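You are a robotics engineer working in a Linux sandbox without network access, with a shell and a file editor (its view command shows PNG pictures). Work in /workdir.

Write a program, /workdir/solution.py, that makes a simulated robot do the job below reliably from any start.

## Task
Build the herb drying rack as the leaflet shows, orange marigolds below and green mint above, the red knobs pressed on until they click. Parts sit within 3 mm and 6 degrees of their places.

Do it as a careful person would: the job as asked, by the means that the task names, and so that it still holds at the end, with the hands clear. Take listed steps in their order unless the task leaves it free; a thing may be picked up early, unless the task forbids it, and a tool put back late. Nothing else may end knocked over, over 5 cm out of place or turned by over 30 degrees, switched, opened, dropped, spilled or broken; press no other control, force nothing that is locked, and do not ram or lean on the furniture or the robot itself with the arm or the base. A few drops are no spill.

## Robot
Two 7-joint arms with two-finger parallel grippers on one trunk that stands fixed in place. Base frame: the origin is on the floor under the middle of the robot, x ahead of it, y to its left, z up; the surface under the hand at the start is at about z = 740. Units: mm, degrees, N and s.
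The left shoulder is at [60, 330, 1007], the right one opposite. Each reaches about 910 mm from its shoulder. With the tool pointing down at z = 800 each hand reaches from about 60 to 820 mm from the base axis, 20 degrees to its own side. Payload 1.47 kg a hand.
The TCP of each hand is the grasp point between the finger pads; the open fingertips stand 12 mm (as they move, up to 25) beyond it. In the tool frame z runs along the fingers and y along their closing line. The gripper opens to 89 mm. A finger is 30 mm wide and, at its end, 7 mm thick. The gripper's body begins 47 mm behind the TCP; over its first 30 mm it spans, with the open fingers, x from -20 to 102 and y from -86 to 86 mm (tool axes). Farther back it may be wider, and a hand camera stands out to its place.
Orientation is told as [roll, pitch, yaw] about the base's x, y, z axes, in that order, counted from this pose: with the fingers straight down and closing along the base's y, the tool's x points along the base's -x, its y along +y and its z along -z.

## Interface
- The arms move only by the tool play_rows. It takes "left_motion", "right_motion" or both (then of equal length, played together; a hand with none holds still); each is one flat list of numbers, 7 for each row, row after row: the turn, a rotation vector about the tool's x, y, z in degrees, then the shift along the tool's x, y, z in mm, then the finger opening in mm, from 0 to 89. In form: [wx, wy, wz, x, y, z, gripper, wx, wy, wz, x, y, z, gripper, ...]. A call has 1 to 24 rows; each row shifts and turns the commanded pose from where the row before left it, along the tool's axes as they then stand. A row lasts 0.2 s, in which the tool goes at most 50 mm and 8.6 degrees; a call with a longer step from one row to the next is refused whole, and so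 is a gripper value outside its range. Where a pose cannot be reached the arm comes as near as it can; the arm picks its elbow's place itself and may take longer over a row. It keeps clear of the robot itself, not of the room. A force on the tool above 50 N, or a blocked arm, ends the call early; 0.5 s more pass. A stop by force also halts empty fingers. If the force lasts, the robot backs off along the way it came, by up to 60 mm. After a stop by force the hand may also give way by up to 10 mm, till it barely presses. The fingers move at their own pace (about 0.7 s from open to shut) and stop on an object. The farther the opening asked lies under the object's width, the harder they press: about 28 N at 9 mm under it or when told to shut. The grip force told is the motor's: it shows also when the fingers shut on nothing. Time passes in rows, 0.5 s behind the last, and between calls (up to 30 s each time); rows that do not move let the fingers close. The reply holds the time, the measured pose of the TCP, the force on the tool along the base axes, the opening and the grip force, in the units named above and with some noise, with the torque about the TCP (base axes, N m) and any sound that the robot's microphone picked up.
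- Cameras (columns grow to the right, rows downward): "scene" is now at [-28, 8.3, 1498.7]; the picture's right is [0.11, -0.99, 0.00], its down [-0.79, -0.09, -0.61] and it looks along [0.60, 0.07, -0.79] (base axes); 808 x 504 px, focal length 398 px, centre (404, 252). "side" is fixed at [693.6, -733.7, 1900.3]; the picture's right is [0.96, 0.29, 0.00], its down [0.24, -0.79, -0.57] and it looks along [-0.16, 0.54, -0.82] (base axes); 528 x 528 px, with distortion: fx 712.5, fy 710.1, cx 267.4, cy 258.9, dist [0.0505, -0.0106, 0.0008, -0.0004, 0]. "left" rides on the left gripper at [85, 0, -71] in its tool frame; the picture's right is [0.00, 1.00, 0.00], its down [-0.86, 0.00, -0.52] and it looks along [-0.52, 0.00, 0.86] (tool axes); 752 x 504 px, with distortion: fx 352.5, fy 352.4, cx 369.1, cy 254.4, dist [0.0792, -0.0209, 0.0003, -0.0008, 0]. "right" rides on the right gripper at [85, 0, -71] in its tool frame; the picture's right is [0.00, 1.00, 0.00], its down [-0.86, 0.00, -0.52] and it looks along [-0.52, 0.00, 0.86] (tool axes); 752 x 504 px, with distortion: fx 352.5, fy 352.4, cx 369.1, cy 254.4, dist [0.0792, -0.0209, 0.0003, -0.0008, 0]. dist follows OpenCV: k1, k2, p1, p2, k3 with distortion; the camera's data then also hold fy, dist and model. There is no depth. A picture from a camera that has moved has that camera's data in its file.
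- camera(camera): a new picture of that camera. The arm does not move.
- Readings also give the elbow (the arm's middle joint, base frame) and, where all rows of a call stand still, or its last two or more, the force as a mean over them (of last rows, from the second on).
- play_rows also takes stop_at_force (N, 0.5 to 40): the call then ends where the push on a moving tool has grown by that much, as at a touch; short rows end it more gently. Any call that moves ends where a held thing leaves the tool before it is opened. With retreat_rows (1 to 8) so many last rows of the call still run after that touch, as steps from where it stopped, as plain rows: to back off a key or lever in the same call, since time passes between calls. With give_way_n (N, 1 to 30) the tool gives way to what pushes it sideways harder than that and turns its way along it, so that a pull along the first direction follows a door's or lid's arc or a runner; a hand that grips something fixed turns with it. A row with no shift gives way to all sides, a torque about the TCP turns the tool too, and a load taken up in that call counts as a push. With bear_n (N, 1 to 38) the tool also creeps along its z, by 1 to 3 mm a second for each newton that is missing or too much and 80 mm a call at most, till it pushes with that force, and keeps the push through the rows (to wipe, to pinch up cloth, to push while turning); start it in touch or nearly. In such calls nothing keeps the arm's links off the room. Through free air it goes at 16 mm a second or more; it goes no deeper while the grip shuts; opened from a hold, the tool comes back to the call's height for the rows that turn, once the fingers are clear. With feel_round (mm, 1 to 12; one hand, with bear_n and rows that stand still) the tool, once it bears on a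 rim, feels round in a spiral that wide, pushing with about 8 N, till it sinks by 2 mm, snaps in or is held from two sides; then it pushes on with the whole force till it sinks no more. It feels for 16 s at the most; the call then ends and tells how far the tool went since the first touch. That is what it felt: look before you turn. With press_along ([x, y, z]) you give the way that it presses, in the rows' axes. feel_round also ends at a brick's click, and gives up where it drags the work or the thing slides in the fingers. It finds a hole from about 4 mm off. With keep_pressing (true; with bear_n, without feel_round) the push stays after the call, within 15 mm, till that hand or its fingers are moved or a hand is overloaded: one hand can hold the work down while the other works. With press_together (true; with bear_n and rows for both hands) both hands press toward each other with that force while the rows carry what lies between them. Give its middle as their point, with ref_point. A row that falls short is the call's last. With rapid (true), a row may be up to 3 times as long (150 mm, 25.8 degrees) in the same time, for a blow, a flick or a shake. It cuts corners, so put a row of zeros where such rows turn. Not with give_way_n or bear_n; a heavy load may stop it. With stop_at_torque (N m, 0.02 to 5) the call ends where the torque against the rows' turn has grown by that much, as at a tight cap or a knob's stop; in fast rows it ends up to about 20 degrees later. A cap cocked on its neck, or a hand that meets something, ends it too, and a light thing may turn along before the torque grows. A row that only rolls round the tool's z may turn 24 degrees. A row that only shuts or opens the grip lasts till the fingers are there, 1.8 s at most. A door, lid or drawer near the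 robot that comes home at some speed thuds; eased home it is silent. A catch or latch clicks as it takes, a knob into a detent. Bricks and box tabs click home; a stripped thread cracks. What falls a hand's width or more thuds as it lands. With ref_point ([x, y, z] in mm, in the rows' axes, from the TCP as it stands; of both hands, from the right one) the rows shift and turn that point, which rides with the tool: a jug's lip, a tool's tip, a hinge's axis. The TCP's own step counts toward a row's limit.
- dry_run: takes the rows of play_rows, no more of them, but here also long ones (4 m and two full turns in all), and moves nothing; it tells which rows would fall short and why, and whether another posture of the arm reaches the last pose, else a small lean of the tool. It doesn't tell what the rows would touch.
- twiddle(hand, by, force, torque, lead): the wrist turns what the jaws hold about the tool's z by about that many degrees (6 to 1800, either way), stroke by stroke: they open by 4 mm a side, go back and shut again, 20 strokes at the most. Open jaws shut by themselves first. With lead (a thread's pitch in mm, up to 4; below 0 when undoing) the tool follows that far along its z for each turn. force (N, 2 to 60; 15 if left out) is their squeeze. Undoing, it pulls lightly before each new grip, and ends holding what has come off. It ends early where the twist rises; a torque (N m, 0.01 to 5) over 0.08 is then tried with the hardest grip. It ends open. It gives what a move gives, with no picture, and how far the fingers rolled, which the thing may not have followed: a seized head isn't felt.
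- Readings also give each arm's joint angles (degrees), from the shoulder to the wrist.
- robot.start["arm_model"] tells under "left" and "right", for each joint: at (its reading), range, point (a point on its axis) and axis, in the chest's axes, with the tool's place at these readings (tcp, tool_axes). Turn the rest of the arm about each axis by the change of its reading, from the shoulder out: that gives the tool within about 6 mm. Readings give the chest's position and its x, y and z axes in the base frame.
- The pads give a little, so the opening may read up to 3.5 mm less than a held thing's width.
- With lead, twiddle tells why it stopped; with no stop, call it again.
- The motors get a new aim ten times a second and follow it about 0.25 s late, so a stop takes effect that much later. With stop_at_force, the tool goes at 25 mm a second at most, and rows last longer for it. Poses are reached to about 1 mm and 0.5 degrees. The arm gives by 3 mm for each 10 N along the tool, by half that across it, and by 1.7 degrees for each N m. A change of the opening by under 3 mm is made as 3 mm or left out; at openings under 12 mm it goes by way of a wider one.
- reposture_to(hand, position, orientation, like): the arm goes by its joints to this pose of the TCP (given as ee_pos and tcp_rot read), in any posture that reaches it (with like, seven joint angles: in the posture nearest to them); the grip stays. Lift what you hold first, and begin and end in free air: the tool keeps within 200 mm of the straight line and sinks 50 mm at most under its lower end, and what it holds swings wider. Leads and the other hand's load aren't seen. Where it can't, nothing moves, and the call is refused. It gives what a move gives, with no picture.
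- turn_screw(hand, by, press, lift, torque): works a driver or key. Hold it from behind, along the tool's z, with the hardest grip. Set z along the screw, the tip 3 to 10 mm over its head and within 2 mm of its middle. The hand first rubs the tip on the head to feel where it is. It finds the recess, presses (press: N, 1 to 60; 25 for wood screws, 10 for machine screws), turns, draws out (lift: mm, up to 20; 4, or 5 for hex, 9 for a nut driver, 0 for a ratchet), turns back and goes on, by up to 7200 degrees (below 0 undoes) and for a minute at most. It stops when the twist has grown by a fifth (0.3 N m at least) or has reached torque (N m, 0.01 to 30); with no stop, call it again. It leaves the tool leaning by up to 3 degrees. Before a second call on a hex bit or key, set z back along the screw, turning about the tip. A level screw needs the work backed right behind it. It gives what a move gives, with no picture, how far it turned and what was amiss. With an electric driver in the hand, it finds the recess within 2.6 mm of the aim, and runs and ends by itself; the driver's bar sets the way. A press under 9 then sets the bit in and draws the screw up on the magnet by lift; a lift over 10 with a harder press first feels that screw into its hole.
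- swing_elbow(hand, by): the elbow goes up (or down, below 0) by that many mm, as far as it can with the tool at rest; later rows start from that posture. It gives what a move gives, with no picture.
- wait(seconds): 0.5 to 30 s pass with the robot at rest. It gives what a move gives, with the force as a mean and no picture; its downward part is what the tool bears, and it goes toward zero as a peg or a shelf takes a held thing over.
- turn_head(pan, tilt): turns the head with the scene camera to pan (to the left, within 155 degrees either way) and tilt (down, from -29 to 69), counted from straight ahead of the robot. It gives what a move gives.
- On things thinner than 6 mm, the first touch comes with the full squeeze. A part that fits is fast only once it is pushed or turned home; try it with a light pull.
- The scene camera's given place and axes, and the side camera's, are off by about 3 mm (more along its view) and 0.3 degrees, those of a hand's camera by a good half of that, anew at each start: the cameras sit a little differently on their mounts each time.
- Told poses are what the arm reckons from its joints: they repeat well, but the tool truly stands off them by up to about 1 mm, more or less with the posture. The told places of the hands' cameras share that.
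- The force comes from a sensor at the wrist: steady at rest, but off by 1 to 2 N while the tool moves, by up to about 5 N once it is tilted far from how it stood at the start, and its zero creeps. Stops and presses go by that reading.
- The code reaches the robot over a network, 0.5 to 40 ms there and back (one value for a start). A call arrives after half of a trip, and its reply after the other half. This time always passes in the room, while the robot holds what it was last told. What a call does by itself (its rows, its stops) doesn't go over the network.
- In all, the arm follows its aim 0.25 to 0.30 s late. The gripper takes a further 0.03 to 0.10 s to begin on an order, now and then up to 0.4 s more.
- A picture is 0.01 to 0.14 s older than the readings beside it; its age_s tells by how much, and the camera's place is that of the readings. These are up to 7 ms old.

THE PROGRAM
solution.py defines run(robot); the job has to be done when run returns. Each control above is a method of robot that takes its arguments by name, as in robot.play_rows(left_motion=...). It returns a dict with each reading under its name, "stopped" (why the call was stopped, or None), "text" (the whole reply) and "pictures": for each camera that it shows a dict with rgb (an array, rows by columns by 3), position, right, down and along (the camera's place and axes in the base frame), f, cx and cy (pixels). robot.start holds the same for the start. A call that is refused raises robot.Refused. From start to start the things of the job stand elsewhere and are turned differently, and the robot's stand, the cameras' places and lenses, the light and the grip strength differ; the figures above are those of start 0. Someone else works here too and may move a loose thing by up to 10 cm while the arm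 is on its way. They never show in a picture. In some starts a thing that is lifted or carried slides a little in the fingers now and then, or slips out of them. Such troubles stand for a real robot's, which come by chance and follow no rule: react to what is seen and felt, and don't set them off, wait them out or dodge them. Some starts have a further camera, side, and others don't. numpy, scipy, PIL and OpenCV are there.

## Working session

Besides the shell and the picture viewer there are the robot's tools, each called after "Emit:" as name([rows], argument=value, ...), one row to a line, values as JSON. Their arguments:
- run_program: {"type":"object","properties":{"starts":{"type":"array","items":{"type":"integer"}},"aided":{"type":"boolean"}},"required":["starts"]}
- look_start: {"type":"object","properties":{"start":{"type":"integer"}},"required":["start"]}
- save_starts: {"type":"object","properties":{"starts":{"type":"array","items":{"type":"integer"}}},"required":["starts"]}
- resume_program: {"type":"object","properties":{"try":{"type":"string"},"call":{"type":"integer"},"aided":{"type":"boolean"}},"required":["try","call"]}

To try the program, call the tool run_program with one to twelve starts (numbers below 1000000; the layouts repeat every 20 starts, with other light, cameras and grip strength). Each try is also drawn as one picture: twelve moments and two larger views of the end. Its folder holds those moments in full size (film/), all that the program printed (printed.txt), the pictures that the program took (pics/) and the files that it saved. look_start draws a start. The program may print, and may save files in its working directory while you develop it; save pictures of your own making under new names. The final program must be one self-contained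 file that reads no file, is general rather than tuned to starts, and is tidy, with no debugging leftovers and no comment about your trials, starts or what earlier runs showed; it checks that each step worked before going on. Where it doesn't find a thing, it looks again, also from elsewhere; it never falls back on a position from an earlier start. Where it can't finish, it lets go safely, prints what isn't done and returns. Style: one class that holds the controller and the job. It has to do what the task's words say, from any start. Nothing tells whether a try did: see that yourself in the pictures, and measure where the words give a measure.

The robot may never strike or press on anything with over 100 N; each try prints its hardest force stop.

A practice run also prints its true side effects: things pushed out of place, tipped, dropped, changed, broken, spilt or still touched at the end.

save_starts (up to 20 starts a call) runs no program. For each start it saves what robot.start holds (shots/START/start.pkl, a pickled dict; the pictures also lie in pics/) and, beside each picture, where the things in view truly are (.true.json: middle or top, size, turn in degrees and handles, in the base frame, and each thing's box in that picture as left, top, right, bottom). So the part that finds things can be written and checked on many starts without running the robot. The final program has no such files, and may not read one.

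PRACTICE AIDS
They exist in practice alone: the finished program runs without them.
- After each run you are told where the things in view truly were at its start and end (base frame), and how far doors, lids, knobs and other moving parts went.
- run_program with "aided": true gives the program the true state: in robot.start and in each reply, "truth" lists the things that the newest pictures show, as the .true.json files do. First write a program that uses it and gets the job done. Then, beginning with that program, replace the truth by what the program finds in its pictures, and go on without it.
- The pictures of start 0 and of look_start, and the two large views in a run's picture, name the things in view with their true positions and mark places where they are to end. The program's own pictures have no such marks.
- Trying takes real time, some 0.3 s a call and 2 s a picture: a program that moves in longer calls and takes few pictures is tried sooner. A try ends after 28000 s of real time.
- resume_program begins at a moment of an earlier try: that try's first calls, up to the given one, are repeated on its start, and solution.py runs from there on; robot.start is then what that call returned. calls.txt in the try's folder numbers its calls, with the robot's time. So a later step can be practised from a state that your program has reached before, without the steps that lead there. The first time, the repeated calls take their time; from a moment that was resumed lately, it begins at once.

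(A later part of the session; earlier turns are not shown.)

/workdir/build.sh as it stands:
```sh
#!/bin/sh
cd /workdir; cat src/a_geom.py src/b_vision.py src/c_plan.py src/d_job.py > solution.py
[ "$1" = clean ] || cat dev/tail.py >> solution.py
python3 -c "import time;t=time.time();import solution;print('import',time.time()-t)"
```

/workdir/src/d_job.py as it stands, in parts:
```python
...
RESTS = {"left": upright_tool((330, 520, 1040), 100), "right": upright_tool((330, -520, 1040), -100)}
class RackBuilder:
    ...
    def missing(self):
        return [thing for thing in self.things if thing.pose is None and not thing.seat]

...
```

```bash
cd /workdir && head -c 29000 src/d_job.py
```

```text
# ---------------------------------------------------------------- the job

# For each step, in the leaflet's order: the height of the part's foot over the table, and how deep the pins go in.
STEPS = {"short": (22.0, 15.0), "marigold": (72.0, 31.0), "long": (88.0, 15.0), "mint": (158.0, 28.0),
         "knob": (174.0, 12.0)}
NAMES = {"short": "short post", "long": "long post", "marigold": "marigold screen", "mint": "mint screen",
         "knob": "knob", "base": "base", "leaflet": "leaflet"}
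LOOKOUTS = [(330, 420), (330, -270), (330, 80), (600, 430), (600, -280), (560, 80), (420, 600), (420, -480)]
RESTS = {"left": upright_tool((330, 520, 1040), 100), "right": upright_tool((330, -520, 1040), -100)}


class RackBuilder:
    """Drives the two arms and builds the rack. A step that goes wrong raises RuntimeError and is tried anew."""

    def __init__(self, robot):
        self.robot, self.readings, self.snapped = robot, robot.start, False
        self.aims = {hand: self.tool(hand) for hand in SHOULDERS}
        self.openings = dict.fromkeys(SHOULDERS, 89.0)
        self.views = [make_view(robot.start["pictures"][hand], self.tool(hand), 89.0) for hand in SHOULDERS]
        self.things = [SimpleNamespace(kind=kind, shape=shape, pose=None, last=None, seat=None, fast=False)
                       for kind, shape in SHAPES.items() for _ in range(4 if kind in ROUND else 1)]
        self.base = next(thing for thing in self.things if thing.kind == "base")
        self.seats = [SimpleNamespace(kind=kind, offset=pose((x, y, level)), depth=depth)
                      for kind, (level, depth) in STEPS.items() for x, y in (CORNERS if kind in ROUND else [(0, 0)])]
        self.load, self.area, self.busy = None, None, "left"

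    # ------------------------------------------------------------ moving

    def tool(self, hand):
        turn = Rotation.from_euler("xyz", self.readings[f"{hand}_tcp_rot"], degrees=True).as_matrix()
        return pose(self.readings[f"{hand}_ee_pos"], turn @ DOWN)

    def present_twist(self, hand):
        """The arm's twist, counted on past 0 or 360 if the last joint stands that way."""
        joint = self.readings[f"{hand}_joint angles"][6] * (1 if hand == "left" else -1) + 180
        return joint + wrap(twist(hand, self.aims[hand]) - joint)

    def play(self, hand, poses, **options):
        """Leads a hand through the poses; tells whether it got to the last one without a stop."""
        for first in range(0, len(poses), 24):
            batch = poses[first:first + 24]
            motion = {f"{hand}_motion": rows(self.aims[hand], batch, self.openings[hand])}
            self.readings = self.robot.play_rows(**motion, **options)
            self.snapped |= any(sound in str(self.readings.get("heard")) for sound in ("snap", "click"))
            stopped, tool = self.readings["stopped"], self.tool(hand)
            off = inverse(batch[-1]) @ tool
            turn, shift = rotation_vector(off[:3, :3]), off[:3, 3]
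            steady = not stopped and "bear_n" not in options and norm(shift) < 2 and norm(turn) < 1
            self.aims[hand] = batch[-1] @ pose(0.3 * shift, rotation(0.3 * turn)) if steady else tool
            if self.load and self.load.hand == hand:
                self.load.part.pose = tool @ self.load.grip
                if "left the tool" in str(stopped) or self.readings[f"{hand}_grip_width"] < 4:
                    part, self.load = self.load.part, None
                    self.lose(part)
                    raise RuntimeError(f"a {NAMES[part.kind]} slipped out of the fingers")
            if stopped:
                return False
        return True

    def move(self, hand, target, swivel=0.0, gently=False):
        """Moves a hand in a straight line; gently, it stops at a touch."""
        options = {"stop_at_force": 8} if gently else {}
        for _ in range(3):
            if not self.play(hand, line(self.aims[hand], target, 28 if self.load else 42, swivel), **options):
                raise RuntimeError(f"the {hand} hand was stopped: {self.readings['stopped']}")
            if norm(self.tool(hand)[:3, 3] - target[:3, 3]) < 2.5:
                return
            swivel = 0.0
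        raise RuntimeError(f"the {hand} hand does not get to where it should")

    def stay(self, hand, count=1, **options):
        self.play(hand, np.tile(self.aims[hand], (count, 1, 1)), **options)

    def set_fingers(self, hand, opening):
        self.openings[hand] = float(opening)
        self.stay(hand)
        return self.readings[f"{hand}_grip_width"]

    def bear(self, hand, force, count, **options):
        """Pushes straight down with that force."""
        self.stay(hand, count, bear_n=force, press_along=(-self.tool(hand)[2, :3]).tolist(), **options)

    def way(self, hand, start, start_twist, end, load):
        """Up from the start and across to over the end, as (pose over the start, pose over the end, swivel)."""
        points = skin(gripper(50.0))
        if load:
            points = np.vstack([points, apply(load.grip, skin(load.part.shape))])
        swivel = swivel_between(hand, start, start_twist, end)
        return *flight(start, end, swivel, points, self.known(load and load.part)), swivel

    def travel(self, hand, end):
        """Takes a hand over everything to the end pose, or to as near over it as is safe at speed."""
        if hand != self.busy:
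            self.travel(self.busy, RESTS[self.busy])
            self.busy = hand
        first, last, swivel = self.way(hand, self.aims[hand], self.present_twist(hand), end, self.load)
        if first[2, 3] > self.aims[hand][2, 3] + 1:
            self.move(hand, first)
        self.move(hand, last, swivel)

    def reaches(self, hand, stops, load=None):
        """Can the arm travel to these poses in turn? It carries the load on from the first."""
        if hand != self.busy:
            self.travel(self.busy, RESTS[self.busy])
            self.busy = hand
        path, here, wrung = [], self.aims[hand], self.present_twist(hand)
        for stop in stops:
            first, last, swivel = self.way(hand, here, wrung, stop, load if path else None)
            across = line(first, last, 20, swivel)
            path += [first, *across[np.linspace(0, len(across) - 1, 7).astype(int)[1:]], stop]
            here, wrung = stop, twist(hand, stop)
        try:
            reply = self.robot.dry_run(**{f"{hand}_motion": rows(self.aims[hand], np.array(path), self.openings[hand])})
        except self.robot.Refused:
            return False
        return "fall short" not in reply["text"]

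    # ------------------------------------------------------------ knowing where things are

    def known(self, *left_out):
        return [thing for thing in self.things
                if thing.pose is not None and not any(thing is other for other in left_out)]

    def rack(self):
        return [thing for thing in self.things if thing is self.base or thing.seat]

    def deck(self):
        """The rack's highest flat piece, by which it is recognised."""
        return max((thing for thing in self.rack() if thing.kind not in ROUND),
                   key=lambda thing: thing.seat.offset[2, 3] if thing.seat else 0)

    def put_rack(self, base):
        self.base.pose = pose((*base[:2, 3], TABLE)) @ spins(heading(base[:3, 0]))
        for thing in self.things:
            if thing.seat:
                thing.pose = self.base.pose @ thing.seat.offset

    def lose(self, thing):
        """Notes that a thing is no longer where it was; earlier views are then out of date."""
        for piece in self.rack() if thing is self.base else [thing]:
            piece.last, piece.pose = piece.pose, None
        self.views = []

    def look(self, hand):
        """Takes a picture, and notes which things are gone from where they were."""
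        picture = self.robot.camera(camera=hand)["pictures"][hand]
        view = make_view(picture, self.tool(hand), self.readings[f"{hand}_grip_width"])
        for thing in self.known(self.load and self.load.part):
            if thing.kind != "leaflet" and thing.pose is not None and (thing is self.deck() or not thing.seat):
                score = agreement([view], thing.kind, thing.pose[None])[0]
                if score < -0.3 and agreement([without(view, self.known(thing))], thing.kind, thing.pose[None]) < -0.3:
                    if thing is self.deck() or not self.measure(thing, view):
                        self.lose(self.base if thing is self.deck() else thing)
        self.views.append(view)
        return view

    def measure(self, thing, view):
        """Corrects the pose of a loose thing; tells whether the view shows it."""
        others = self.known(thing)
        place, score = polish([without(view, others)], thing.kind, thing.pose, *doubt(thing.kind, thing.pose, 4))
        motion, share = fit_edges(view, [body(thing.shape, place)], others, *doubt(thing.kind, place, 2))
        if score < 0.35 or share < 0.45:
            return False
        thing.pose = turned_like(thing.kind, motion @ place, thing.pose)
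        return True

    def missing(self):
        return [thing for thing in self.things if thing.pose is None and not thing.seat]

    def search(self):
        """Seeks the missing things in the latest views."""
        for thing in self.missing():
            sought = self.deck() if thing is self.base else thing
            offset = sought.seat.offset if sought.seat else np.eye(4)
            others = self.known()
            views = [without(view, others) for view in self.views[-6:]]
            upright = thing.last is None or thing is self.base
            for score, place in candidates(views, sought.kind, others, TABLE + offset[2, 3] if upright else None):
                if score < (0.55 if slant(place[:3, 2]) < 4 else 0.95):
                    continue
                if thing.kind != "leaflet":
                    view = max(views, key=lambda view: agreement([view], sought.kind, place[None])[0])
                    motion, share = fit_edges(view, [body(sought.shape, place)], others, *doubt(sought.kind, place, 3))
                    place = motion @ place
                    if share < 0.55 or clearance(others, apply(place, skin(sought.shape))) < -6:
                        continue
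                thing.pose = place
                if thing is self.base:
                    base = place @ inverse(offset)
                    self.put_rack(base if thing.last is None else turned_like("base", base, thing.last))
                break

    def look_at(self, spot):
        """Takes a picture of a spot on the table, from a side from which it has not lately been seen."""
        options = []
        for hand, distance, level in product(SHOULDERS, (40, 140, 240), (1000, 1060)):
            tools = upright_tool((*spot, level), np.arange(0, 360, 20)) @ pose((distance, 0, 0))
            costs = strain(hand, tools) + distance / 200 + (hand != self.busy) / 2 + (1060 - level) / 200
            costs += np.abs(twist(hand, tools) - self.present_twist(hand)) / 400
            for view in self.views:
                costs += np.maximum(220 - norm((tools @ (85, 0, -71, 1))[:, :3] - view.eye), 0) / 40
            options += [(cost, hand, tool) for cost, tool in zip(costs, tools) if np.isfinite(cost)]
        for _, hand, tool in sorted(options, key=lambda option: option[0])[:6]:
            if self.reaches(hand, [tool]):
                self.openings[hand] = 89.0
                self.travel(hand, tool)
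                self.look(hand)
                return

    def find(self, wanted):
        """Looks for the missing things, first where they last were and then all over, until the wanted are found."""
        self.search()
        lately = [thing.last[:2, 3] for thing in wanted if thing.pose is None and thing.last is not None]
        for spot in lately * 3 + LOOKOUTS * 2:
            if all(thing.pose is not None for thing in wanted):
                return
            self.look_at(spot)
            self.search()

    def sight_rack(self, view, seat):
        """The seat's pose as this view shows it, or None. The camera's own error cancels against the held part's."""
        if self.base.pose is None:
            return None
        pieces, deck = self.rack(), self.deck()
        others, frame = self.known(*pieces), self.base.pose @ seat.offset
        spread = np.array([0.3, 0.3, 1.0, 3.0, 3.0, 2.0])
        motion = np.eye(4)
        for focus, reaches in ((None, (10, 6, 3)), (frame[:3, 3] if seat.kind in ROUND else None, (3, 2))):
            step, share = fit_edges(view, [body(piece.shape, motion @ piece.pose) for piece in pieces], others,
                                    motion @ frame, spread, reaches, focus)
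            motion, spread = step @ motion, spread * 0.4
        if share < 0.5:
            return None
        self.put_rack(motion @ deck.pose)
        return motion @ frame

    def sight_load(self, view):
        """Corrects how the part sits in the fingers; tells whether the view shows it there."""
        part, tool = self.load.part, self.tool(self.load.hand)
        frame = tool @ pose(UP * 13)
        turn = 6.0 if part.kind in ROUND else 4.0
        place, _ = polish([without(view, [])], part.kind, part.pose, frame, np.array([0.2, turn, 0.2, 3, 1.5, 3]))
        fits = [(fit_edges(view, [body(part.shape, start)], [], frame, np.array([0.4, turn / 2, 0.4, 2, 2, 2])), start)
                for start in (part.pose, place)]
        (motion, share), start = max(fits, key=lambda fit: fit[0][1])
        if share < 0.45:
            return False
        part.pose = motion @ start
        self.load.grip = inverse(tool) @ part.pose
        return True

    # ------------------------------------------------------------ handling parts

    def plan(self, part, goals, seating):
        twists = {hand: self.present_twist(hand) for hand in SHOULDERS}
        for plan in transfers(part, goals, self.known(part), twists, seating):
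            load = SimpleNamespace(part=part, grip=inverse(plan.pick) @ plan.start)
            if self.reaches(plan.hand, [plan.pick, plan.put], load):
                return plan
        return None

    def free_places(self, part, goal):
        """Free places on the table from which the part can be taken on to the goal: upright ones first, then lying."""
        spots = grid(np.arange(250, 700, 30), np.arange(-450, 600, 30), (TABLE,))
        spots = spots[(self.area.find_simplex(spots[:, :2]) >= 0) & (norm(spots - part.pose[:3, 3]) > 50)]
        tools = equivalents(part.kind, raised(goal, 45))[:, None] @ np.array([way[0] for way in handles(part.kind)])
        costs = np.min([np.abs(norm((spots - SHOULDERS[hand])[:, :2]) - 440) / 100 + min(strain(hand, tools).min(), 9)
                        for hand in SHOULDERS], axis=0) + norm(spots - part.pose[:3, 3]) / 400
        room = 75.0 if part.kind in ROUND else 135.0
        things = self.known(part)
        costs += [(room - clearance(things, spot + np.outer((10, 60), UP), room)) / 15 for spot in spots]
        best = np.argsort(costs)[:6]
        for turns, middle, _ in attitudes(part.kind)[:2]:
            if part.kind not in ROUND:
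                turns = turns[::5]
            places = [(pose(spots[index] + UP * middle) @ turn, costs[index]) for index in best for turn in turns]
            yield [(place, cost) for place, cost in places if clearance(things, apply(place, skin(part.shape))) > 12]

    def pick(self, part, plan):
        """Comes down on the part in stages, looking at each, and grips it."""
        hand, opening = plan.hand, plan.width + PLAY
        handle, part.pose = inverse(plan.start) @ plan.pick, plan.start
        self.openings[hand] = opening
        self.travel(hand, plan.pick)
        tips = apply(plan.pick, skin(fingers(opening)))[:, 2].min()
        over = apply(part.pose, skin(part.shape))[:, 2].max() + 15 - tips
        for lift in (over, 0, 0) if self.aims[hand][2, 3] - plan.pick[2, 3] > over + 25 else (0, 0):
            view = self.look(hand)
            if part.pose is None or not self.measure(part, view):
                if part.pose is not None:
                    self.lose(part)
                raise RuntimeError(f"a {NAMES[part.kind]} is not where it was")
            for thing in self.known(*self.rack(), part):
                if thing.kind != "leaflet" and norm(thing.pose[:2, 3] - part.pose[:2, 3]) < 130:
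                    self.measure(thing, view)
            tool = part.pose @ handle
            if self.missing() and self.views == [view]:
                self.search()
            if not np.isfinite(crowding(self.known(part), tool, opening)):
                raise RuntimeError(f"there is no room to take a {NAMES[part.kind]} this way")
            above = raised(tool, max(self.aims[hand][2, 3] - tool[2, 3], 0))
            if norm(above[:3, 3] - self.aims[hand][:3, 3]) > 4:
                self.move(hand, above, gently=True)
            if norm(raised(tool, lift)[:3, 3] - self.aims[hand][:3, 3]) > 1.5:
                self.move(hand, raised(tool, lift), gently=True)
        width = self.set_fingers(hand, 0)
        if abs(width - plan.width + 0.5) > 4.5:
            self.lose(part)
            raise RuntimeError(f"the fingers missed a {NAMES[part.kind]}")
        self.load = SimpleNamespace(hand=hand, part=part, width=width, origin=part.pose,
                                    grip=inverse(self.tool(hand)) @ part.pose)

    def release(self):
        """Opens the fingers and lifts them off the part."""
        load, self.load = self.load, None
        self.set_fingers(load.hand, load.width + PLAY - 6)
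        tips = apply(self.aims[load.hand], skin(fingers(load.width)))[:, 2].min()
        top = apply(load.part.pose, skin(load.part.shape))[:, 2].max()
        self.move(load.hand, raised(self.aims[load.hand], top + 22 - tips))

    def set_down(self, place):
        """Stands or lays the held part on a free place."""
        hand, part = self.load.hand, self.load.part
        self.travel(hand, raised(place, 30) @ inverse(self.load.grip))
        view = self.look(hand)
        self.sight_load(view)
        self.search()
        if clearance(self.known(part), apply(raised(place, 8), skin(part.shape))) < 2:
            raise RuntimeError(f"the place for a {NAMES[part.kind]} is no longer free")
        tool = place @ inverse(self.load.grip)
        self.move(hand, raised(tool, 12), gently=True)
        self.play(hand, line(self.aims[hand], raised(tool, -8), 1.5), stop_at_force=4)
        self.release()
        part.pose = place
        if not self.measure(part, self.look(hand)) and part.pose is not None:
            self.lose(part)

    def insert(self, seat, end):
        """Slides the held part onto its pins, lets go of it once it is seen to be on them, and checks it."""
        hand, part = self.load.hand, self.load.part
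        spin = inverse(self.base.pose @ seat.offset) @ end
        hover, goal, pushes = seat.depth + (30 if part.kind in ROUND else 45), end, 0
        for _ in range(8):
            self.travel(hand, raised(goal, hover) @ inverse(self.load.grip))
            if self.aims[hand][2, 3] > (raised(goal, hover) @ inverse(self.load.grip))[2, 3] + 10:
                self.move(hand, raised(goal, hover) @ inverse(self.load.grip))
            view = self.look(hand)
            seen = self.sight_rack(view, seat) if self.sight_load(view) else None
            if seen is None:
                raise RuntimeError(f"the {NAMES[part.kind]} and its place are not both in sight")
            goal = seen @ spin
            tool = goal @ inverse(self.load.grip)
            if norm(tool[:2, 3] - self.aims[hand][:2, 3]) > 8:
                continue
            self.move(hand, raised(tool, seat.depth + 5), gently=True)
            if self.push_on(seat, tool, feel=pushes > 0):
                break
            self.move(hand, raised(tool, hover))
            pushes += 1
        else:
            raise RuntimeError(f"a {NAMES[part.kind]} does not go on")
        self.release()
        self.confirm(hand, part, seat)

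    def push_on(self, seat, tool, feel):
        """Pushes the held part down to the tool pose; tells whether it is well onto its pins."""
        hand, part = self.load.hand, self.load.part
        self.bear(hand, 7, int(seat.depth / 3) + 7)
        if feel and self.tool(hand)[2, 3] - tool[2, 3] > seat.depth - 3:
            self.bear(hand, 8, 1, feel_round=5)
        if 3.5 < self.tool(hand)[2, 3] - tool[2, 3] < seat.depth - 1.5:
            self.bear(hand, 10, int(seat.depth / 3) + 7, give_way_n=2)
        seated = tool @ self.load.grip
        self.sight_load(self.look(hand))
        off = inverse(seated) @ part.pose
        return off[2, 3] < min(seat.depth - 5, 12) and norm(off[:2, 3]) < 6 and slant(off[:3, 2]) < 6

    def confirm(self, hand, part, seat):
        """Checks that a released part is on its seat, presses it down if it is not quite, and clicks a knob."""
        for _ in range(3):
            view = self.look(hand)
            seen = self.sight_rack(view, seat)
            if part.pose is None or seen is None:
                break
            start = turned_like(part.kind, seen, part.pose)
            fits = [(fit_edges(view, [body(part.shape, place)], self.known(part), place,
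                               np.array([1.5, 1.5, 0.5, 1, 1, 3])), place) for place in (start, raised(start, 6))]
            (motion, share), place = max(fits, key=lambda fit: fit[0][1])
            part.pose = motion @ place
            off = inverse(start) @ part.pose
            if share < 0.45 or norm(off[:2, 3]) > 5 or slant(off[:3, 2]) > 8:
                break
            if off[2, 3] < (5 if part.kind == "knob" else 3):
                part.seat = seat
                self.put_rack(self.base.pose)
                part.fast = part.kind != "knob" or self.press(hand, part, (22, 30, 37))
                return
            self.press(hand, part, (12,))
        if part.pose is not None:
            self.lose(part)
        raise RuntimeError(f"a {NAMES[part.kind]} is not on its seat")

    def press(self, hand, part, forces):
        """Presses on the part's top with the shut fingertips, harder and harder until it snaps; tells if it did."""
        above, opening = self.aims[hand], self.openings[hand]
        touch = pose(apply(part.pose, UP * height(part.kind)), above[:3, :3]) @ pose(UP * -24.5)
        self.set_fingers(hand, 0)
        self.move(hand, raised(touch, 8), gently=True)
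        self.snapped = False
        for force in forces:
            self.bear(hand, force, 10, keep_pressing=True)
            if self.snapped:
                break
        self.move(hand, raised(touch, 30))
        self.openings[hand] = opening
        self.move(hand, above)
        return self.snapped

    # ------------------------------------------------------------ the steps

    def open_seats(self):
        return [seat for seat in self.seats if not any(thing.seat is seat for thing in self.things)]

    def pairings(self, parts, seats):
        """All pairs of part and seat, those first that belong to the easiest way of filling the seats."""
        grips = np.array([way[0] for way in handles(parts[0].kind) if not way[2]])

        def effort(kind, place):
            return np.array([min(strain(hand, equivalents(kind, place)[:, None] @ grips).min(), 9)
                             for hand in SHOULDERS])

        goals = [self.base.pose @ seat.offset for seat in seats]
        costs = np.array([[(effort(part.kind, part.pose) + effort(part.kind, raised(goal, 45))
                            + [0.3 * (hand != self.busy) for hand in SHOULDERS]).min()
                           + norm(part.pose[:3, 3] - goal[:3, 3]) / 1000 for goal in goals] for part in parts])
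        costs[linear_sum_assignment(costs)] -= 100
        return [(parts[index // len(seats)], seats[index % len(seats)]) for index in np.argsort(costs, axis=None)]

    def advance(self, kind):
        """Puts one part of this kind on the rack, or else moves one to where it can be taken better."""
        loose = [thing for thing in self.things if thing.kind == kind and not thing.seat]
        self.find([self.base, *loose])
        parts = [part for part in loose if part.pose is not None]
        if self.base.pose is None or not parts:
            raise LookupError(f"the {NAMES[kind if self.base.pose is not None else 'base']} is nowhere to be seen")
        pairs = self.pairings(parts, [seat for seat in self.open_seats() if seat.kind == kind])
        for part, seat in pairs[:len(parts)]:
            plan = self.plan(part, [(self.base.pose @ seat.offset, 0)], seating=True)
            if plan:
                self.pick(part, plan)
                self.insert(seat, plan.end)
                return
        for part, seat in pairs[:len(parts)]:
            for places in filter(None, self.free_places(part, self.base.pose @ seat.offset)):
                plan = self.plan(part, places, seating=False)
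                if plan:
                    self.pick(part, plan)
                    self.set_down(plan.end)
                    return
        raise LookupError(f"no arm can bring a {NAMES[kind]} to its place")

    def let_go(self):
        """Puts back what is held, and lifts the open hand clear."""
        hand = self.busy
        if self.load:
            self.set_down(self.load.origin)
        if self.openings[hand] < 30:
            self.set_fingers(hand, 45)
        self.travel(hand, self.aims[hand])

    def build(self):
        self.find(self.things)
        self.area = Delaunay([thing.pose[:2, 3] for thing in self.known() if thing.kind != "leaflet"])
        for _ in range(45):
            if not self.open_seats():
                return
            try:
                self.advance(self.open_seats()[0].kind)
            except RuntimeError as trouble:
                print(f"Trying again: {trouble}.")
                self.let_go()

    def run(self):
        try:
            self.build()
        except (LookupError, RuntimeError, self.robot.Refused) as trouble:
            print(f"Giving up: {trouble}.")
        self.let_go()
        self.travel(self.busy, RESTS[self.busy])
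        undone = [f"a {NAMES[seat.kind]} is not on" for seat in self.open_seats()]
        undone += ["a knob has not clicked" for thing in self.things if thing.seat and not thing.fast]
        print("Not done: " + "; ".join(undone) + "." if undone else "The rack is built.")


def run(robot):
    RackBuilder(robot).run()
```

```bash
cd /workdir && ./build.sh && cat dev/t_plan.py && cat summ.py && python3 summ.py | head -80
```

```text
import 0.6573491096496582
import sys,time,json,glob,pickle; sys.path[:0]=['.','dev']
from solution import *
import solution as S
class Fake:
    class Refused(Exception): pass
for i in map(int,sys.argv[1:]):
    r=Fake(); r.start=pickle.load(open(f'shots/{i}/start.pkl','rb')); b=RackBuilder(r)
    T={}
    for f in glob.glob(f'shots/{i}/pics/*.true.json'):
        for t in json.load(open(f))['things']:
            if t['name'] in S._KIND: T[(S._KIND[t['name']],*t['centre'][:2])]=t
    b.search()
    for th in b.things:
        k=next((k for k in T if k[0]==th.kind),None)
        if k:
            t=T.pop(k); th.pose=pose((*k[1:],TABLE))@spins(t['yaw']+90*(th.kind=='leaflet'))@pose((-96*(th.kind=='leaflet'),0,0))
    b.area=Delaunay([t.pose[:2,3] for t in b.known() if t.kind!='leaflet'])
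    b.reaches=lambda *a:True; b.find=lambda w:None
    def pick(part,plan): b.cur=part; b.busy=plan.hand; b.aims[plan.hand]=plan.put
    def insert(seat,end): b.cur.seat=seat; b.put_rack(b.base.pose)
    def set_down(p): b.cur.pose=p
    b.pick,b.insert,b.set_down=pick,insert,set_down; b.present_twist=lambda h:twist(h,b.aims[h])
    print('=====',i)
    for n in range(30):
        if not b.open_seats(): break
        try: b.advance(b.open_seats()[0].kind)
        except LookupError as e: print('FAIL',e); break
import pickle, json, glob, numpy as np
for i in range(20):
    s=pickle.load(open(f'shots/{i}/start.pkl','rb'))
    th={}
    for f in glob.glob(f'shots/{i}/pics/*.true.json'):
        for t in json.load(open(f))['things']:
            th[(t['name'],tuple(t['centre']))]=t
    print('---',i,s['left_ee_pos'],s['right_ee_pos'],s['left_tcp_rot'],s['right_tcp_rot'],s['head pan, tilt'],s['chest position'],list(s.get('pictures',{k:0 for k in s if k in('scene','side','left','right')}).keys()))
    names=sorted(set(k[0] for k in th))
    for n in names:
        L=[t for k,t in th.items() if k[0]==n]
        print('  ',n,L[0]['size'],L[0]['foot_top_z'],[(int(t['centre'][0]),int(t['centre'][1]),int(t['yaw']))+((t['tilt'],) if t['tilt'] else ()) for t in L])
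--- 0 [429.5, 318.1, 1023.5] [381.1, -89.4, 1077.9] [0.1, -0.1, 0.1] [0.0, 0.0, 0.0] [6.4, 52.6] [-0.1, -0.1, 1007.1] ['scene', 'right', 'left', 'side']
   drying rack base [212.0, 152.0, 37.0] [740.0, 777.0] [(609, 178, 120)]
   long post [21.0, 21.0, 98.0] [740.0, 838.0] [(489, 419, -121), (417, -114, -104), (548, 418, -113), (555, -347, -56)]
   marigold screen [200.0, 140.0, 26.0] [740.0, 766.0] [(727, 424, 161)]
   mint screen [200.0, 140.0, 26.0] [740.0, 766.0] [(596, -170, -77)]
   post knob [24.0, 24.0, 28.0] [740.0, 768.0] [(427, -281, 136), (407, 79, -176), (350, 149, 32), (414, -25, 168)]
   short post [21.0, 21.0, 81.0] [740.0, 821.0] [(418, 125, -42), (425, 202, 36), (441, 300, -68), (641, 7, 88)]
--- 1 [412.4, 339.3, 1026.1] [461.0, -39.5, 997.9] [0.0, 0.0, 0.0] [0.2, 0.0, -0.1] [10.4, 56.0] [0.1, 0.1, 1006.9] ['scene', 'right', 'left', 'side']
   drying rack base [212.0, 152.0, 37.0] [740.0, 777.0] [(553, 117, 16)]
   leaflet [420.0, 193.0, 265.0] [740.0, 1005.0] [(820, 48, -91)]
   long post [21.0, 21.0, 98.0] [740.0, 838.0] [(440, 391, -85), (403, -89, -65), (483, 464, -124), (367, -255, -87)]
   marigold screen [200.0, 140.0, 26.0] [740.0, 766.0] [(637, 385, -95)]
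   mint screen [200.0, 140.0, 26.0] [740.0, 766.0] [(585, -214, -71)]
   post knob [24.0, 24.0, 28.0] [740.0, 768.0] [(363, 425, 11), (494, 329, 152), (399, 199, 99), (286, 65, 140)]
   short post [21.0, 21.0, 81.0] [740.0, 821.0] [(423, 536, 35), (337, 68, -49), (399, 77, 175), (650, -16, -140)]
--- 2 [469.0, 323.4, 1014.7] [449.7, -107.5, 1008.1] [-0.2, -0.1, 0.1] [-0.1, 0.1, 0.0] [8.6, 56.9] [-0.1, -0.0, 1006.9] ['scene', 'right', 'left', 'side']
   drying rack base [212.0, 152.0, 37.0] [740.0, 777.0] [(488, 72, 176)]
   leaflet [420.0, 193.0, 265.0] [740.0, 1005.0] [(776, 148, -86)]
   long post [21.0, 21.0, 98.0] [740.0, 838.0] [(427, 471, -78), (529, -67, -77), (404, 394, -63), (417, -125, -104)]
   marigold screen [200.0, 140.0, 26.0] [740.0, 766.0] [(616, 492, 11)]
   mint screen [200.0, 140.0, 26.0] [740.0, 766.0] [(582, -279, 27)]
   post knob [24.0, 24.0, 28.0] [740.0, 768.0] [(413, 202, -12), (631, 220, -81), (360, -50, -86), (618, -43, 41)]
   short post [21.0, 21.0, 81.0] [740.0, 821.0] [(581, 234, -56), (273, 52, -95), (341, 293, -15), (514, 235, -79)]
--- 3 [460.1, 446.0, 1028.4] [461.9, -23.7, 1011.0] [0.0, 0.0, 0.0] [0.0, 0.0, 0.0] [7.0, 55.4] [-0.1, -0.1, 1007.0] ['scene', 'right', 'left', 'side']
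   drying rack base [212.0, 152.0, 37.0] [740.0, 777.0] [(520, 112, -95)]
   leaflet [420.0, 193.0, 265.0] [740.0, 1005.0] [(796, 26, -88)]
   long post [21.0, 21.0, 98.0] [740.0, 838.0] [(413, 436, -96), (446, -28, -71), (358, 493, -60), (298, -169, -97)]
   marigold screen [200.0, 140.0, 26.0] [740.0, 766.0] [(551, 470, 79)]
   mint screen [200.0, 140.0, 26.0] [740.0, 766.0] [(545, -269, 180)]
   post knob [24.0, 24.0, 28.0] [740.0, 768.0] [(395, -35, -150), (409, 267, 155), (340, 7, -115), (278, 204, -180)]
   short post [21.0, 21.0, 81.0] [740.0, 821.0] [(277, 406, -6), (318, -101, -148), (641, 230, -36), (344, 218, -119)]
--- 4 [422.4, 327.9, 1011.7] [455.4, -82.6, 998.6] [0.0, -0.1, 0.1] [0.0, 0.0, 0.0] [12.5, 53.1] [-0.3, 0.1, 1006.9] ['scene', 'right', 'left', 'side']
   drying rack base [212.0, 152.0, 37.0] [740.0, 777.0] [(553, 173, 79)]
   long post [21.0, 21.0, 98.0] [740.0, 838.0] [(450, 469, -111), (450, -182, -102), (448, 411, -127), (506, -212, -97)]
   marigold screen [200.0, 140.0, 26.0] [740.0, 766.0] [(618, 453, 26)]
   mint screen [200.0, 140.0, 26.0] [740.0, 766.0] [(616, -88, 5)]
   post knob [24.0, 24.0, 28.0] [740.0, 768.0] [(446, 550, 108), (466, 351, -159), (368, 382, 179), (366, 68, -94)]
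   short post [21.0, 21.0, 81.0] [740.0, 821.0] [(414, 85, -5), (428, -227, 154), (693, 249, -89), (379, -90, 43)]
--- 5 [548.1, 320.9, 997.3] [443.1, -133.9, 1024.2] [0.0, 0.0, 0.1] [0.1, -0.2, 0.1] [14.6, 55.5] [0.1, -0.2, 1007.0] ['scene', 'right', 'left', 'side']
   drying rack base [212.0, 152.0, 37.0] [740.0, 777.0] [(567, 183, -74)]
   leaflet [420.0, 193.0, 265.0] [740.0, 1005.0] [(825, 225, -88)]
   long post [21.0, 21.0, 98.0] [740.0, 838.0] [(381, 467, -66), (416, -172, -71), (379, 544, -78), (456, -276, -89)]
   marigold screen [200.0, 140.0, 26.0] [740.0, 766.0] [(549, 472, -99)]
   mint screen [200.0, 140.0, 26.0] [740.0, 766.0] [(623, -203, -164)]
   post knob [24.0, 24.0, 28.0] [740.0, 768.0] [(288, 98, 173), (406, 363, -103), (435, 187, 1), (332, 264, -89)]
   short post [21.0, 21.0, 81.0] [740.0, 821.0] [(408, 75, -155), (336, -21, 56), (325, 364, 28), (414, -84, -173)]
--- 6 [391.5, 246.6, 1068.0] [381.4, -90.1, 1083.9] [0.0, -0.1, 0.0] [0.0, -0.1, 0.0] [9.4, 52.9] [0.2, -0.3, 1007.2] ['scene', 'right', 'left', 'side']
   drying rack base [212.0, 152.0, 37.0] [740.0, 777.0] [(620, 140, -90)]
   long post [21.0, 21.0, 98.0] [740.0, 838.0] [(628, 405, -62), (391, -102, -58), (504, 465, -106), (530, -208, -86)]
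   marigold screen [200.0, 140.0, 26.0] [740.0, 766.0] [(826, 460, -174)]
   mint screen [200.0, 140.0, 26.0] [740.0, 766.0] [(699, -167, 92)]
   post knob [24.0, 24.0, 28.0] [740.0, 768.0] [(466, 76, 76), (681, -17, 175), (622, 328, -15), (420, -155, 54)]
   short post [21.0, 21.0, 81.0] [740.0, 821.0] [(453, 310, 139), (429, -56, -97), (497, 139, 134), (560, -67, -3)]
--- 7 [416.7, 202.0, 1058.2] [439.1, -146.2, 984.8] [0.0, 0.0, 0.0] [0.0, 0.0, 0.1] [15.3, 59.4] [-0.1, -0.0, 1007.0] ['scene', 'right', 'left', 'side']
   drying rack base [212.0, 152.0, 37.0] [740.0, 777.0] [(560, 126, 73)]
   long post [21.0, 21.0, 98.0] [740.0, 838.0] [(411, 275, -57), (345, -230, -127), (365, 368, -122), (384, -289, -72)]
   marigold screen [200.0, 140.0, 26.0] [740.0, 766.0] [(553, 443, -72)]
   mint screen [200.0, 140.0, 26.0] [740.0, 766.0] [(692, -260, 6)]
   post knob [24.0, 24.0, 28.0] [740.0, 768.0] [(397, 214, 0), (411, 33, 74), (304, 350, -6), (625, -93, -22)]
   short post [21.0, 21.0, 81.0] [740.0, 821.0] [(513, 293, 119), (580, -103, -30), (395, 160, -92), (352, -15, 32)]
--- 8 [494.7, 108.0, 1011.4] [408.5, -218.4, 1091.9] [0.0, 0.0, 0.0] [0.0, 0.1, 0.0] [-0.6, 56.2] [-0.1, -0.1, 1007.1] ['scene', 'right', 'left', 'side']
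   drying rack base [212.0, 152.0, 37.0] [740.0, 777.0] [(520, -10, -90)]
   leaflet [420.0, 193.0, 265.0] [740.0, 1005.0] [(768, 17, -90)]
   long post [21.0, 21.0, 98.0] [740.0, 838.0] [(350, 290, -84), (508, -200, -121), (399, 339, -115), (397, -370, -58)]
   marigold screen [200.0, 140.0, 26.0] [740.0, 766.0] [(562, 286, -81)]
   mint screen [200.0, 140.0, 26.0] [740.0, 766.0] [(661, -396, 74)]
   post knob [24.0, 24.0, 28.0] [740.0, 768.0] [(381, -93, 79), (316, -158, 143), (512, 130, -73), (314, 135, 110)]
   short post [21.0, 21.0, 81.0] [740.0, 821.0] [(311, -46, 122), (563, -172, 179), (623, 139, 114), (399, 35, 89)]
--- 9 [429.8, 172.4, 1069.4] [409.5, -216.2, 1029.0] [0.0, 0.0, 0.2] [0.0, -0.1, 0.0] [12.5, 58.4] [-0.1, 0.1, 1007.0] ['scene', 'right', 'left', 'side']
   drying rack base [212.0, 152.0, 37.0] [740.0, 777.0] [(479, 62, 95)]
   leaflet [420.0, 193.0, 265.0] [740.0, 1005.0] [(760, 13, -84)]
   long post [21.0, 21.0, 98.0] [740.0, 838.0] [(318, 386, -61), (277, -112, -56), (255, 386, -74), (424, -157, -105)]
   marigold screen [200.0, 140.0, 26.0] [740.0, 766.0] [(509, 431, -104)]
   mint screen [200.0, 140.0, 26.0] [740.0, 766.0] [(537, -174, -86)]
   post knob [24.0, 24.0, 28.0] [740.0, 768.0] [(461, 275, -115), (542, 236, 166), (352, 481, -129), (279, 89, 178)]
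   short post [21.0, 21.0, 81.0] [740.0, 821.0] [(334, 4, -162), (370, -310, -120), (323, 294, -25), (370, -225, -37)]
--- 10 [434.9, 292.1, 1032.8] [428.4, -175.7, 1057.8] [0.1, 0.0, 0.0] [-0.2, -0.1, 0.2] [17.0, 56.7] [-0.1, 0.1, 1006.7] ['scene', 'right', 'left', 'side']
   drying rack base [212.0, 152.0, 37.0] [740.0, 777.0] [(545, 155, -84)]
   leaflet [420.0, 193.0, 265.0] [740.0, 1005.0] [(802, 154, -88)]
   long post [21.0, 21.0, 98.0] [740.0, 838.0] [(510, 347, -57), (437, -31, -108), (294, 474, -70), (404, -219, -106)]
```

Emit:
run_program(starts=[0], aided=true)

```text
start 0: the program crashed; ended at 22 s after 10 calls; force stops 0; side effects: none; picture: runs/008_start0/film.png
truly, at the start (base frame, mm): drying rack base middle [609.0, 178.0, 758.0], turned 120.0 degrees; marigold screen middle [727.0, 424.0, 753.0], turned 161.0 degrees; mint screen middle [596.0, -170.0, 753.0], turned -77.0 degrees; short post middle [418.0, 125.0, 780.0], turned -42.0 degrees; long post middle [489.0, 419.0, 789.0], turned -121.0 degrees; short post middle [425.0, 202.0, 780.0], turned 36.0 degrees; long post middle [417.0, -114.0, 789.0], turned -104.0 degrees; short post middle [441.0, 300.0, 780.0], turned -68.0 degrees; long post middle [548.0, 418.0, 789.0], turned -113.0 degrees; short post middle [641.0, 7.0, 780.0], turned 88.0 degrees; long post middle [555.0, -347.0, 789.0], turned -56.0 degrees; post knob middle [427.0, -281.0, 754.0], turned 136.0 degrees; post knob middle [407.0, 79.0, 754.0], turned -176.0 degrees; post knob middle [350.0, 149.0, 754.0], turned 32.0 degrees; post knob middle [414.0, -25.0, 754.0], turned 168.0 degrees
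truly, at the end (base frame, mm): drying rack base middle [609.0, 178.0, 758.0], turned 120.0 degrees; marigold screen middle [727.0, 424.0, 753.0], turned 161.0 degrees; mint screen middle [596.0, -170.0, 753.0], turned -77.0 degrees; short post middle [418.0, 125.0, 780.0], turned -42.0 degrees; long post middle [489.0, 419.0, 789.0], turned -121.0 degrees; short post middle [493.0, 157.0, 759.0], turned 99.0 degrees; long post middle [417.0, -114.0, 789.0], turned -104.0 degrees; short post middle [441.0, 300.0, 780.0], turned -68.0 degrees; long post middle [548.0, 418.0, 789.0], turned -113.0 degrees; short post middle [641.0, 7.0, 780.0], turned 88.0 degrees; long post middle [555.0, -347.0, 789.0], turned -56.0 degrees; post knob middle [427.0, -281.0, 754.0], turned 136.0 degrees; post knob middle [407.0, 79.0, 754.0], turned -176.0 degrees; post knob middle [350.0, 149.0, 754.0], turned 32.0 degrees; post knob middle [414.0, -25.0, 754.0], turned 168.0 degrees; leaflet middle [876.0, 59.0, 873.0], turned -92.0 degrees
 0>0 w21
[11s r20 p1]   measure short True [0.88] [424.1 201.8 740. ] sl0.0 yaw45.0 ERR[-0.9 -0.2  0.5] tt0
[11s r20 p1]   measure short False [1.0] [438.6 301.5 740. ] sl0.0 yaw0.0 ERR[-2.4  1.5  0.5] tt0
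[16s r28 p2]   measure short True [0.86] [424.5 201.8 740. ] sl0.0 yaw45.0 ERR[-0.5 -0.2  0.5] tt0
[16s r28 p2]   measure knob False [0.19] [405.5  79.2 740. ] sl0.0 yaw0.0 ERR[-1.5  0.2 -0. ] tt0
[16s r28 p2]   measure knob False [0.32] [347.7 148.5 740. ] sl0.0 yaw-0.0 ERR[-2.3 -0.5 -0. ] tt0
[16s r28 p2]   measure short False [0.0] [438.6 301.5 740. ] sl0.0 yaw0.0 ERR[-2.4  1.5  0.5] tt0
[19s r36 p2]   play left {} [495.7, 222.1, 911.6] F [0.1, 0.1, -0.2] w 0.0 stopped in row 4 (left hand): the held thing left the tool; the commanded pose is now the measured one thud
[20s r36 p2] LOSE short [495.9 221.8 860. ] sl0.3 yaw44.5
Trying again: a short post slipped out of the fingers.
Traceback (most recent call last):
  File "solution.py", line 1237, in run
    try: RackBuilder(_Robot(robot)).run()
         ~~~~~~~~~~~~~~~~~~~~~~~~~~~~~~^^
  File "solution.py", line 1160, in run
    self.build()
    ~~~~~~~~~~^^
  File "solution.py", line 1153, in build
    self.advance(self.open_seats()[0].kind)
    ~~~~~~~~~~~~^^^^^^^^^^^^^^^^^^^^^^^^^^^
  File "solution.py", line 1117, in advance
    self.find([self.base, *loose])
    ~~~~~~~~~^^^^^^^^^^^^^^^^^^^^^
  File "solution.py", line 887, in find
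    self.search()
    ~~~~~~~~~~~^^
  File "solution.py", line 1208, in g
    _S.fits=[]; r=f(self,*a,**k)
                  ~^^^^^^^^^^^^^
  File "solution.py", line 853, in search
    for score, place in candidates(views, sought.kind, others, TABLE + offset[2, 3] if upright else None):
                        ~~~~~~~~~~^^^^^^^^^^^^^^^^^^^^^^^^^^^^^^^^^^^^^^^^^^^^^^^^^^^^^^^^^^^^^^^^^^^^^^^
  File "solution.py", line 475, in candidates
    blue = cv2.findNonZero(cv2.erode(showing_at(spots, BLUE), np.ones((7, 7))))
                                     ~~~~~~~~~~^^^^^^^^^^^^^
  File "solution.py", line 473, in showing_at
    return sum(colours_at(view, points) == colour for view in views).reshape(len(ys), -1).astype(np.float32)
           ^^^^^^^^^^^^^^^^^^^^^^^^^^^^^^^^^^^^^^^^^^^^^^^^^^^^^^^^^^^^^^^^^
AttributeError: 'int' object has no attribute 'reshape'
```

```bash
cd /workdir && cat runs/008_start0/printed.txt; cat runs/008_start0/calls.txt | cut -c1-250; ls runs/008_start0 runs/008_start0/pics runs/008_start0/film
```

```text
[0s r8 p0] found leaflet [778.7  65.  740. ] sl0.0 yaw-2.6 
[0s r8 p0] found base [606.3 178.7 740. ] sl0.0 yaw119.6 
[0s r8 p0] found marigold [723.6 425.7 740. ] sl0.0 yaw161.4 
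[0s r8 p0] found mint [ 594.1 -171.7  740. ] sl0.0 yaw102.9 
[0s r8 p0] found knob [405.   79.7 740. ] sl0.0 yaw-0.0 
[0s r8 p0] found knob [347.3 150.6 740. ] sl0.0 yaw-0.0 
[0s r8 p0] found knob [ 425.2 -283.3  740. ] sl0.0 yaw-0.0 
[0s r8 p0] found knob [411.9 -25.9 740. ] sl0.0 yaw-0.0 
[0s r8 p0] found short [638.8   7.5 740. ] sl0.0 yaw0.0 
[0s r8 p0] found short [416.  125.1 740. ] sl0.0 yaw-0.0 
[0s r8 p0] found short [423.5 201.7 740. ] sl0.0 yaw-0.0 
[0s r8 p0] found short [438.6 301.5 740. ] sl0.0 yaw0.0 
[0s r8 p0] found long [ 414.8 -115.3  740. ] sl0.0 yaw-0.0 
[0s r8 p0] found long [487.2 421.2 740. ] sl0.0 yaw-0.0 
[0s r8 p0] found long [545.5 419.7 740. ] sl0.0 yaw-0.0 
[0s r8 p0] found long [ 553.4 -348.9  740. ] sl0.0 yaw-0.0 
[0s r15 p0] PLAN short [423.5 201.7 740. ] seat left cost 0.2 to [512.4 226.6 762. ] twist 64>57 lean 0>0 w21
[11s r20 p1]   measure short True [0.88] [424.1 201.8 740. ] sl0.0 yaw45.0 ERR[-0.9 -0.2  0.5] tt0
[11s r20 p1]   measure short False [1.0] [438.6 301.5 740. ] sl0.0 yaw0.0 ERR[-2.4  1.5  0.5] tt0
[16s r28 p2]   measure short True [0.86] [424.5 201.8 740. ] sl0.0 yaw45.0 ERR[-0.5 -0.2  0.5] tt0
[16s r28 p2]   measure knob False [0.19] [405.5  79.2 740. ] sl0.0 yaw0.0 ERR[-1.5  0.2 -0. ] tt0
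[16s r28 p2]   measure knob False [0.32] [347.7 148.5 740. ] sl0.0 yaw-0.0 ERR[-2.3 -0.5 -0. ] tt0
[16s r28 p2]   measure short False [0.0] [438.6 301.5 740. ] sl0.0 yaw0.0 ERR[-2.4  1.5  0.5] tt0
[19s r36 p2]   play left {} [495.7, 222.1, 911.6] F [0.1, 0.1, -0.2] w 0.0 stopped in row 4 (left hand): the held thing left the tool; the commanded pose is now the measured one thud
[20s r36 p2] LOSE short [495.9 221.8 860. ] sl0.3 yaw44.5
Trying again: a short post slipped out of the fingers.
Traceback (most recent call last):
  File "solution.py", line 1237, in run
    try: RackBuilder(_Robot(robot)).run()
         ~~~~~~~~~~~~~~~~~~~~~~~~~~~~~~^^
  File "solution.py", line 1160, in run
    self.build()
    ~~~~~~~~~~^^
  File "solution.py", line 1153, in build
    self.advance(self.open_seats()[0].kind)
    ~~~~~~~~~~~~^^^^^^^^^^^^^^^^^^^^^^^^^^^
  File "solution.py", line 1117, in advance
    self.find([self.base, *loose])
    ~~~~~~~~~^^^^^^^^^^^^^^^^^^^^^
  File "solution.py", line 887, in find
    self.search()
    ~~~~~~~~~~~^^
  File "solution.py", line 1208, in g
    _S.fits=[]; r=f(self,*a,**k)
                  ~^^^^^^^^^^^^^
  File "solution.py", line 853, in search
    for score, place in candidates(views, sought.kind, others, TABLE + offset[2, 3] if upright else None):
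                        ~~~~~~~~~~^^^^^^^^^^^^^^^^^^^^^^^^^^^^^^^^^^^^^^^^^^^^^^^^^^^^^^^^^^^^^^^^^^^^^^^
  File "solution.py", line 475, in candidates
    blue = cv2.findNonZero(cv2.erode(showing_at(spots, BLUE), np.ones((7, 7))))
                                     ~~~~~~~~~~^^^^^^^^^^^^^
  File "solution.py", line 473, in showing_at
    return sum(colours_at(view, points) == colour for view in views).reshape(len(ys), -1).astype(np.float32)
           ^^^^^^^^^^^^^^^^^^^^^^^^^^^^^^^^^^^^^^^^^^^^^^^^^^^^^^^^^^^^^^^^^
AttributeError: 'int' object has no attribute 'reshape'
1 8.8 s dry_run
2 10.8 s play_rows
3 10.8 s camera
4 15.5 s play_rows
5 15.6 s camera
6 17.1 s play_rows
7 18.8 s play_rows
8 20.2 s play_rows
9 21.4 s play_rows
10 22.2 s play_rows
runs/008_start0:
calls.txt
film
film.png
log.pkl
pics
printed.txt
solution.py

runs/008_start0/film:
00_0s.png
01_0s.png
02_9s.png
03_9s.png
04_9s.png
05_16s.png
06_16s.png
07_21s.png
08_21s.png
09_21s.png
10_22s.png
11_22s.png

runs/008_start0/pics:
000_left.json
000_left.png
000_right.json
000_right.png
000_scene.json
000_scene.png
000_side.json
000_side.png
004_left.json
004_left.png
007_left.json
007_left.png
```

View /workdir/runs/008_start0/film.png

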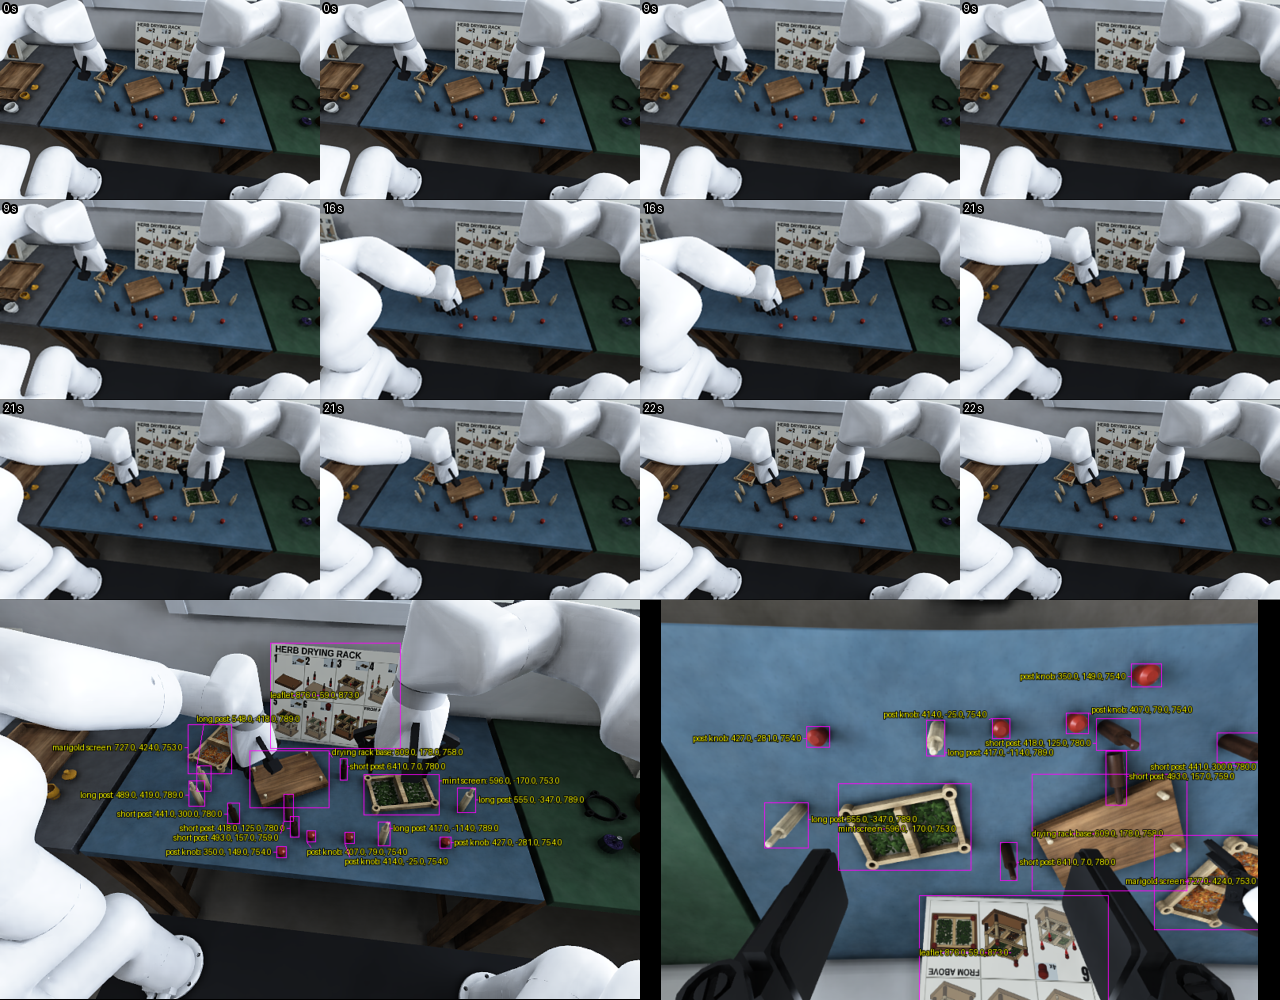

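```bash
cd /workdir && python3 - <<'E'
import re
p='src/d_job.py'; s=open(p).read()
s=s.replace('''        for thing in self.missing():
            sought =''','''        for thing in self.missing() if self.views else ():
            sought =''')
s=s.replace('''    def travel(self, hand, end):
        """Takes a hand over everything to the end pose, or to as near over it as is safe at speed."""
        if hand != self.busy:
            self.travel(self.busy, RESTS[self.busy])
            self.busy = hand
''','''    def employ(self, hand):
        """Makes room for a hand: the other one goes to its rest."""
        if hand != self.busy:
            self.travel(self.busy, RESTS[self.busy])
            self.busy = hand

    def travel(self, hand, end):
        """Takes a hand over everything to the end pose, or to as near over it as is safe at speed."""
        self.employ(hand)
''')
s=s.replace('''        if hand != self.busy:
            self.travel(self.busy, RESTS[self.busy])
            self.busy = hand
        path,''','''        self.employ(hand)
        path,''')
open(p,'w').write(s)
E
./build.sh
```

```text
import 0.8927721977233887
```

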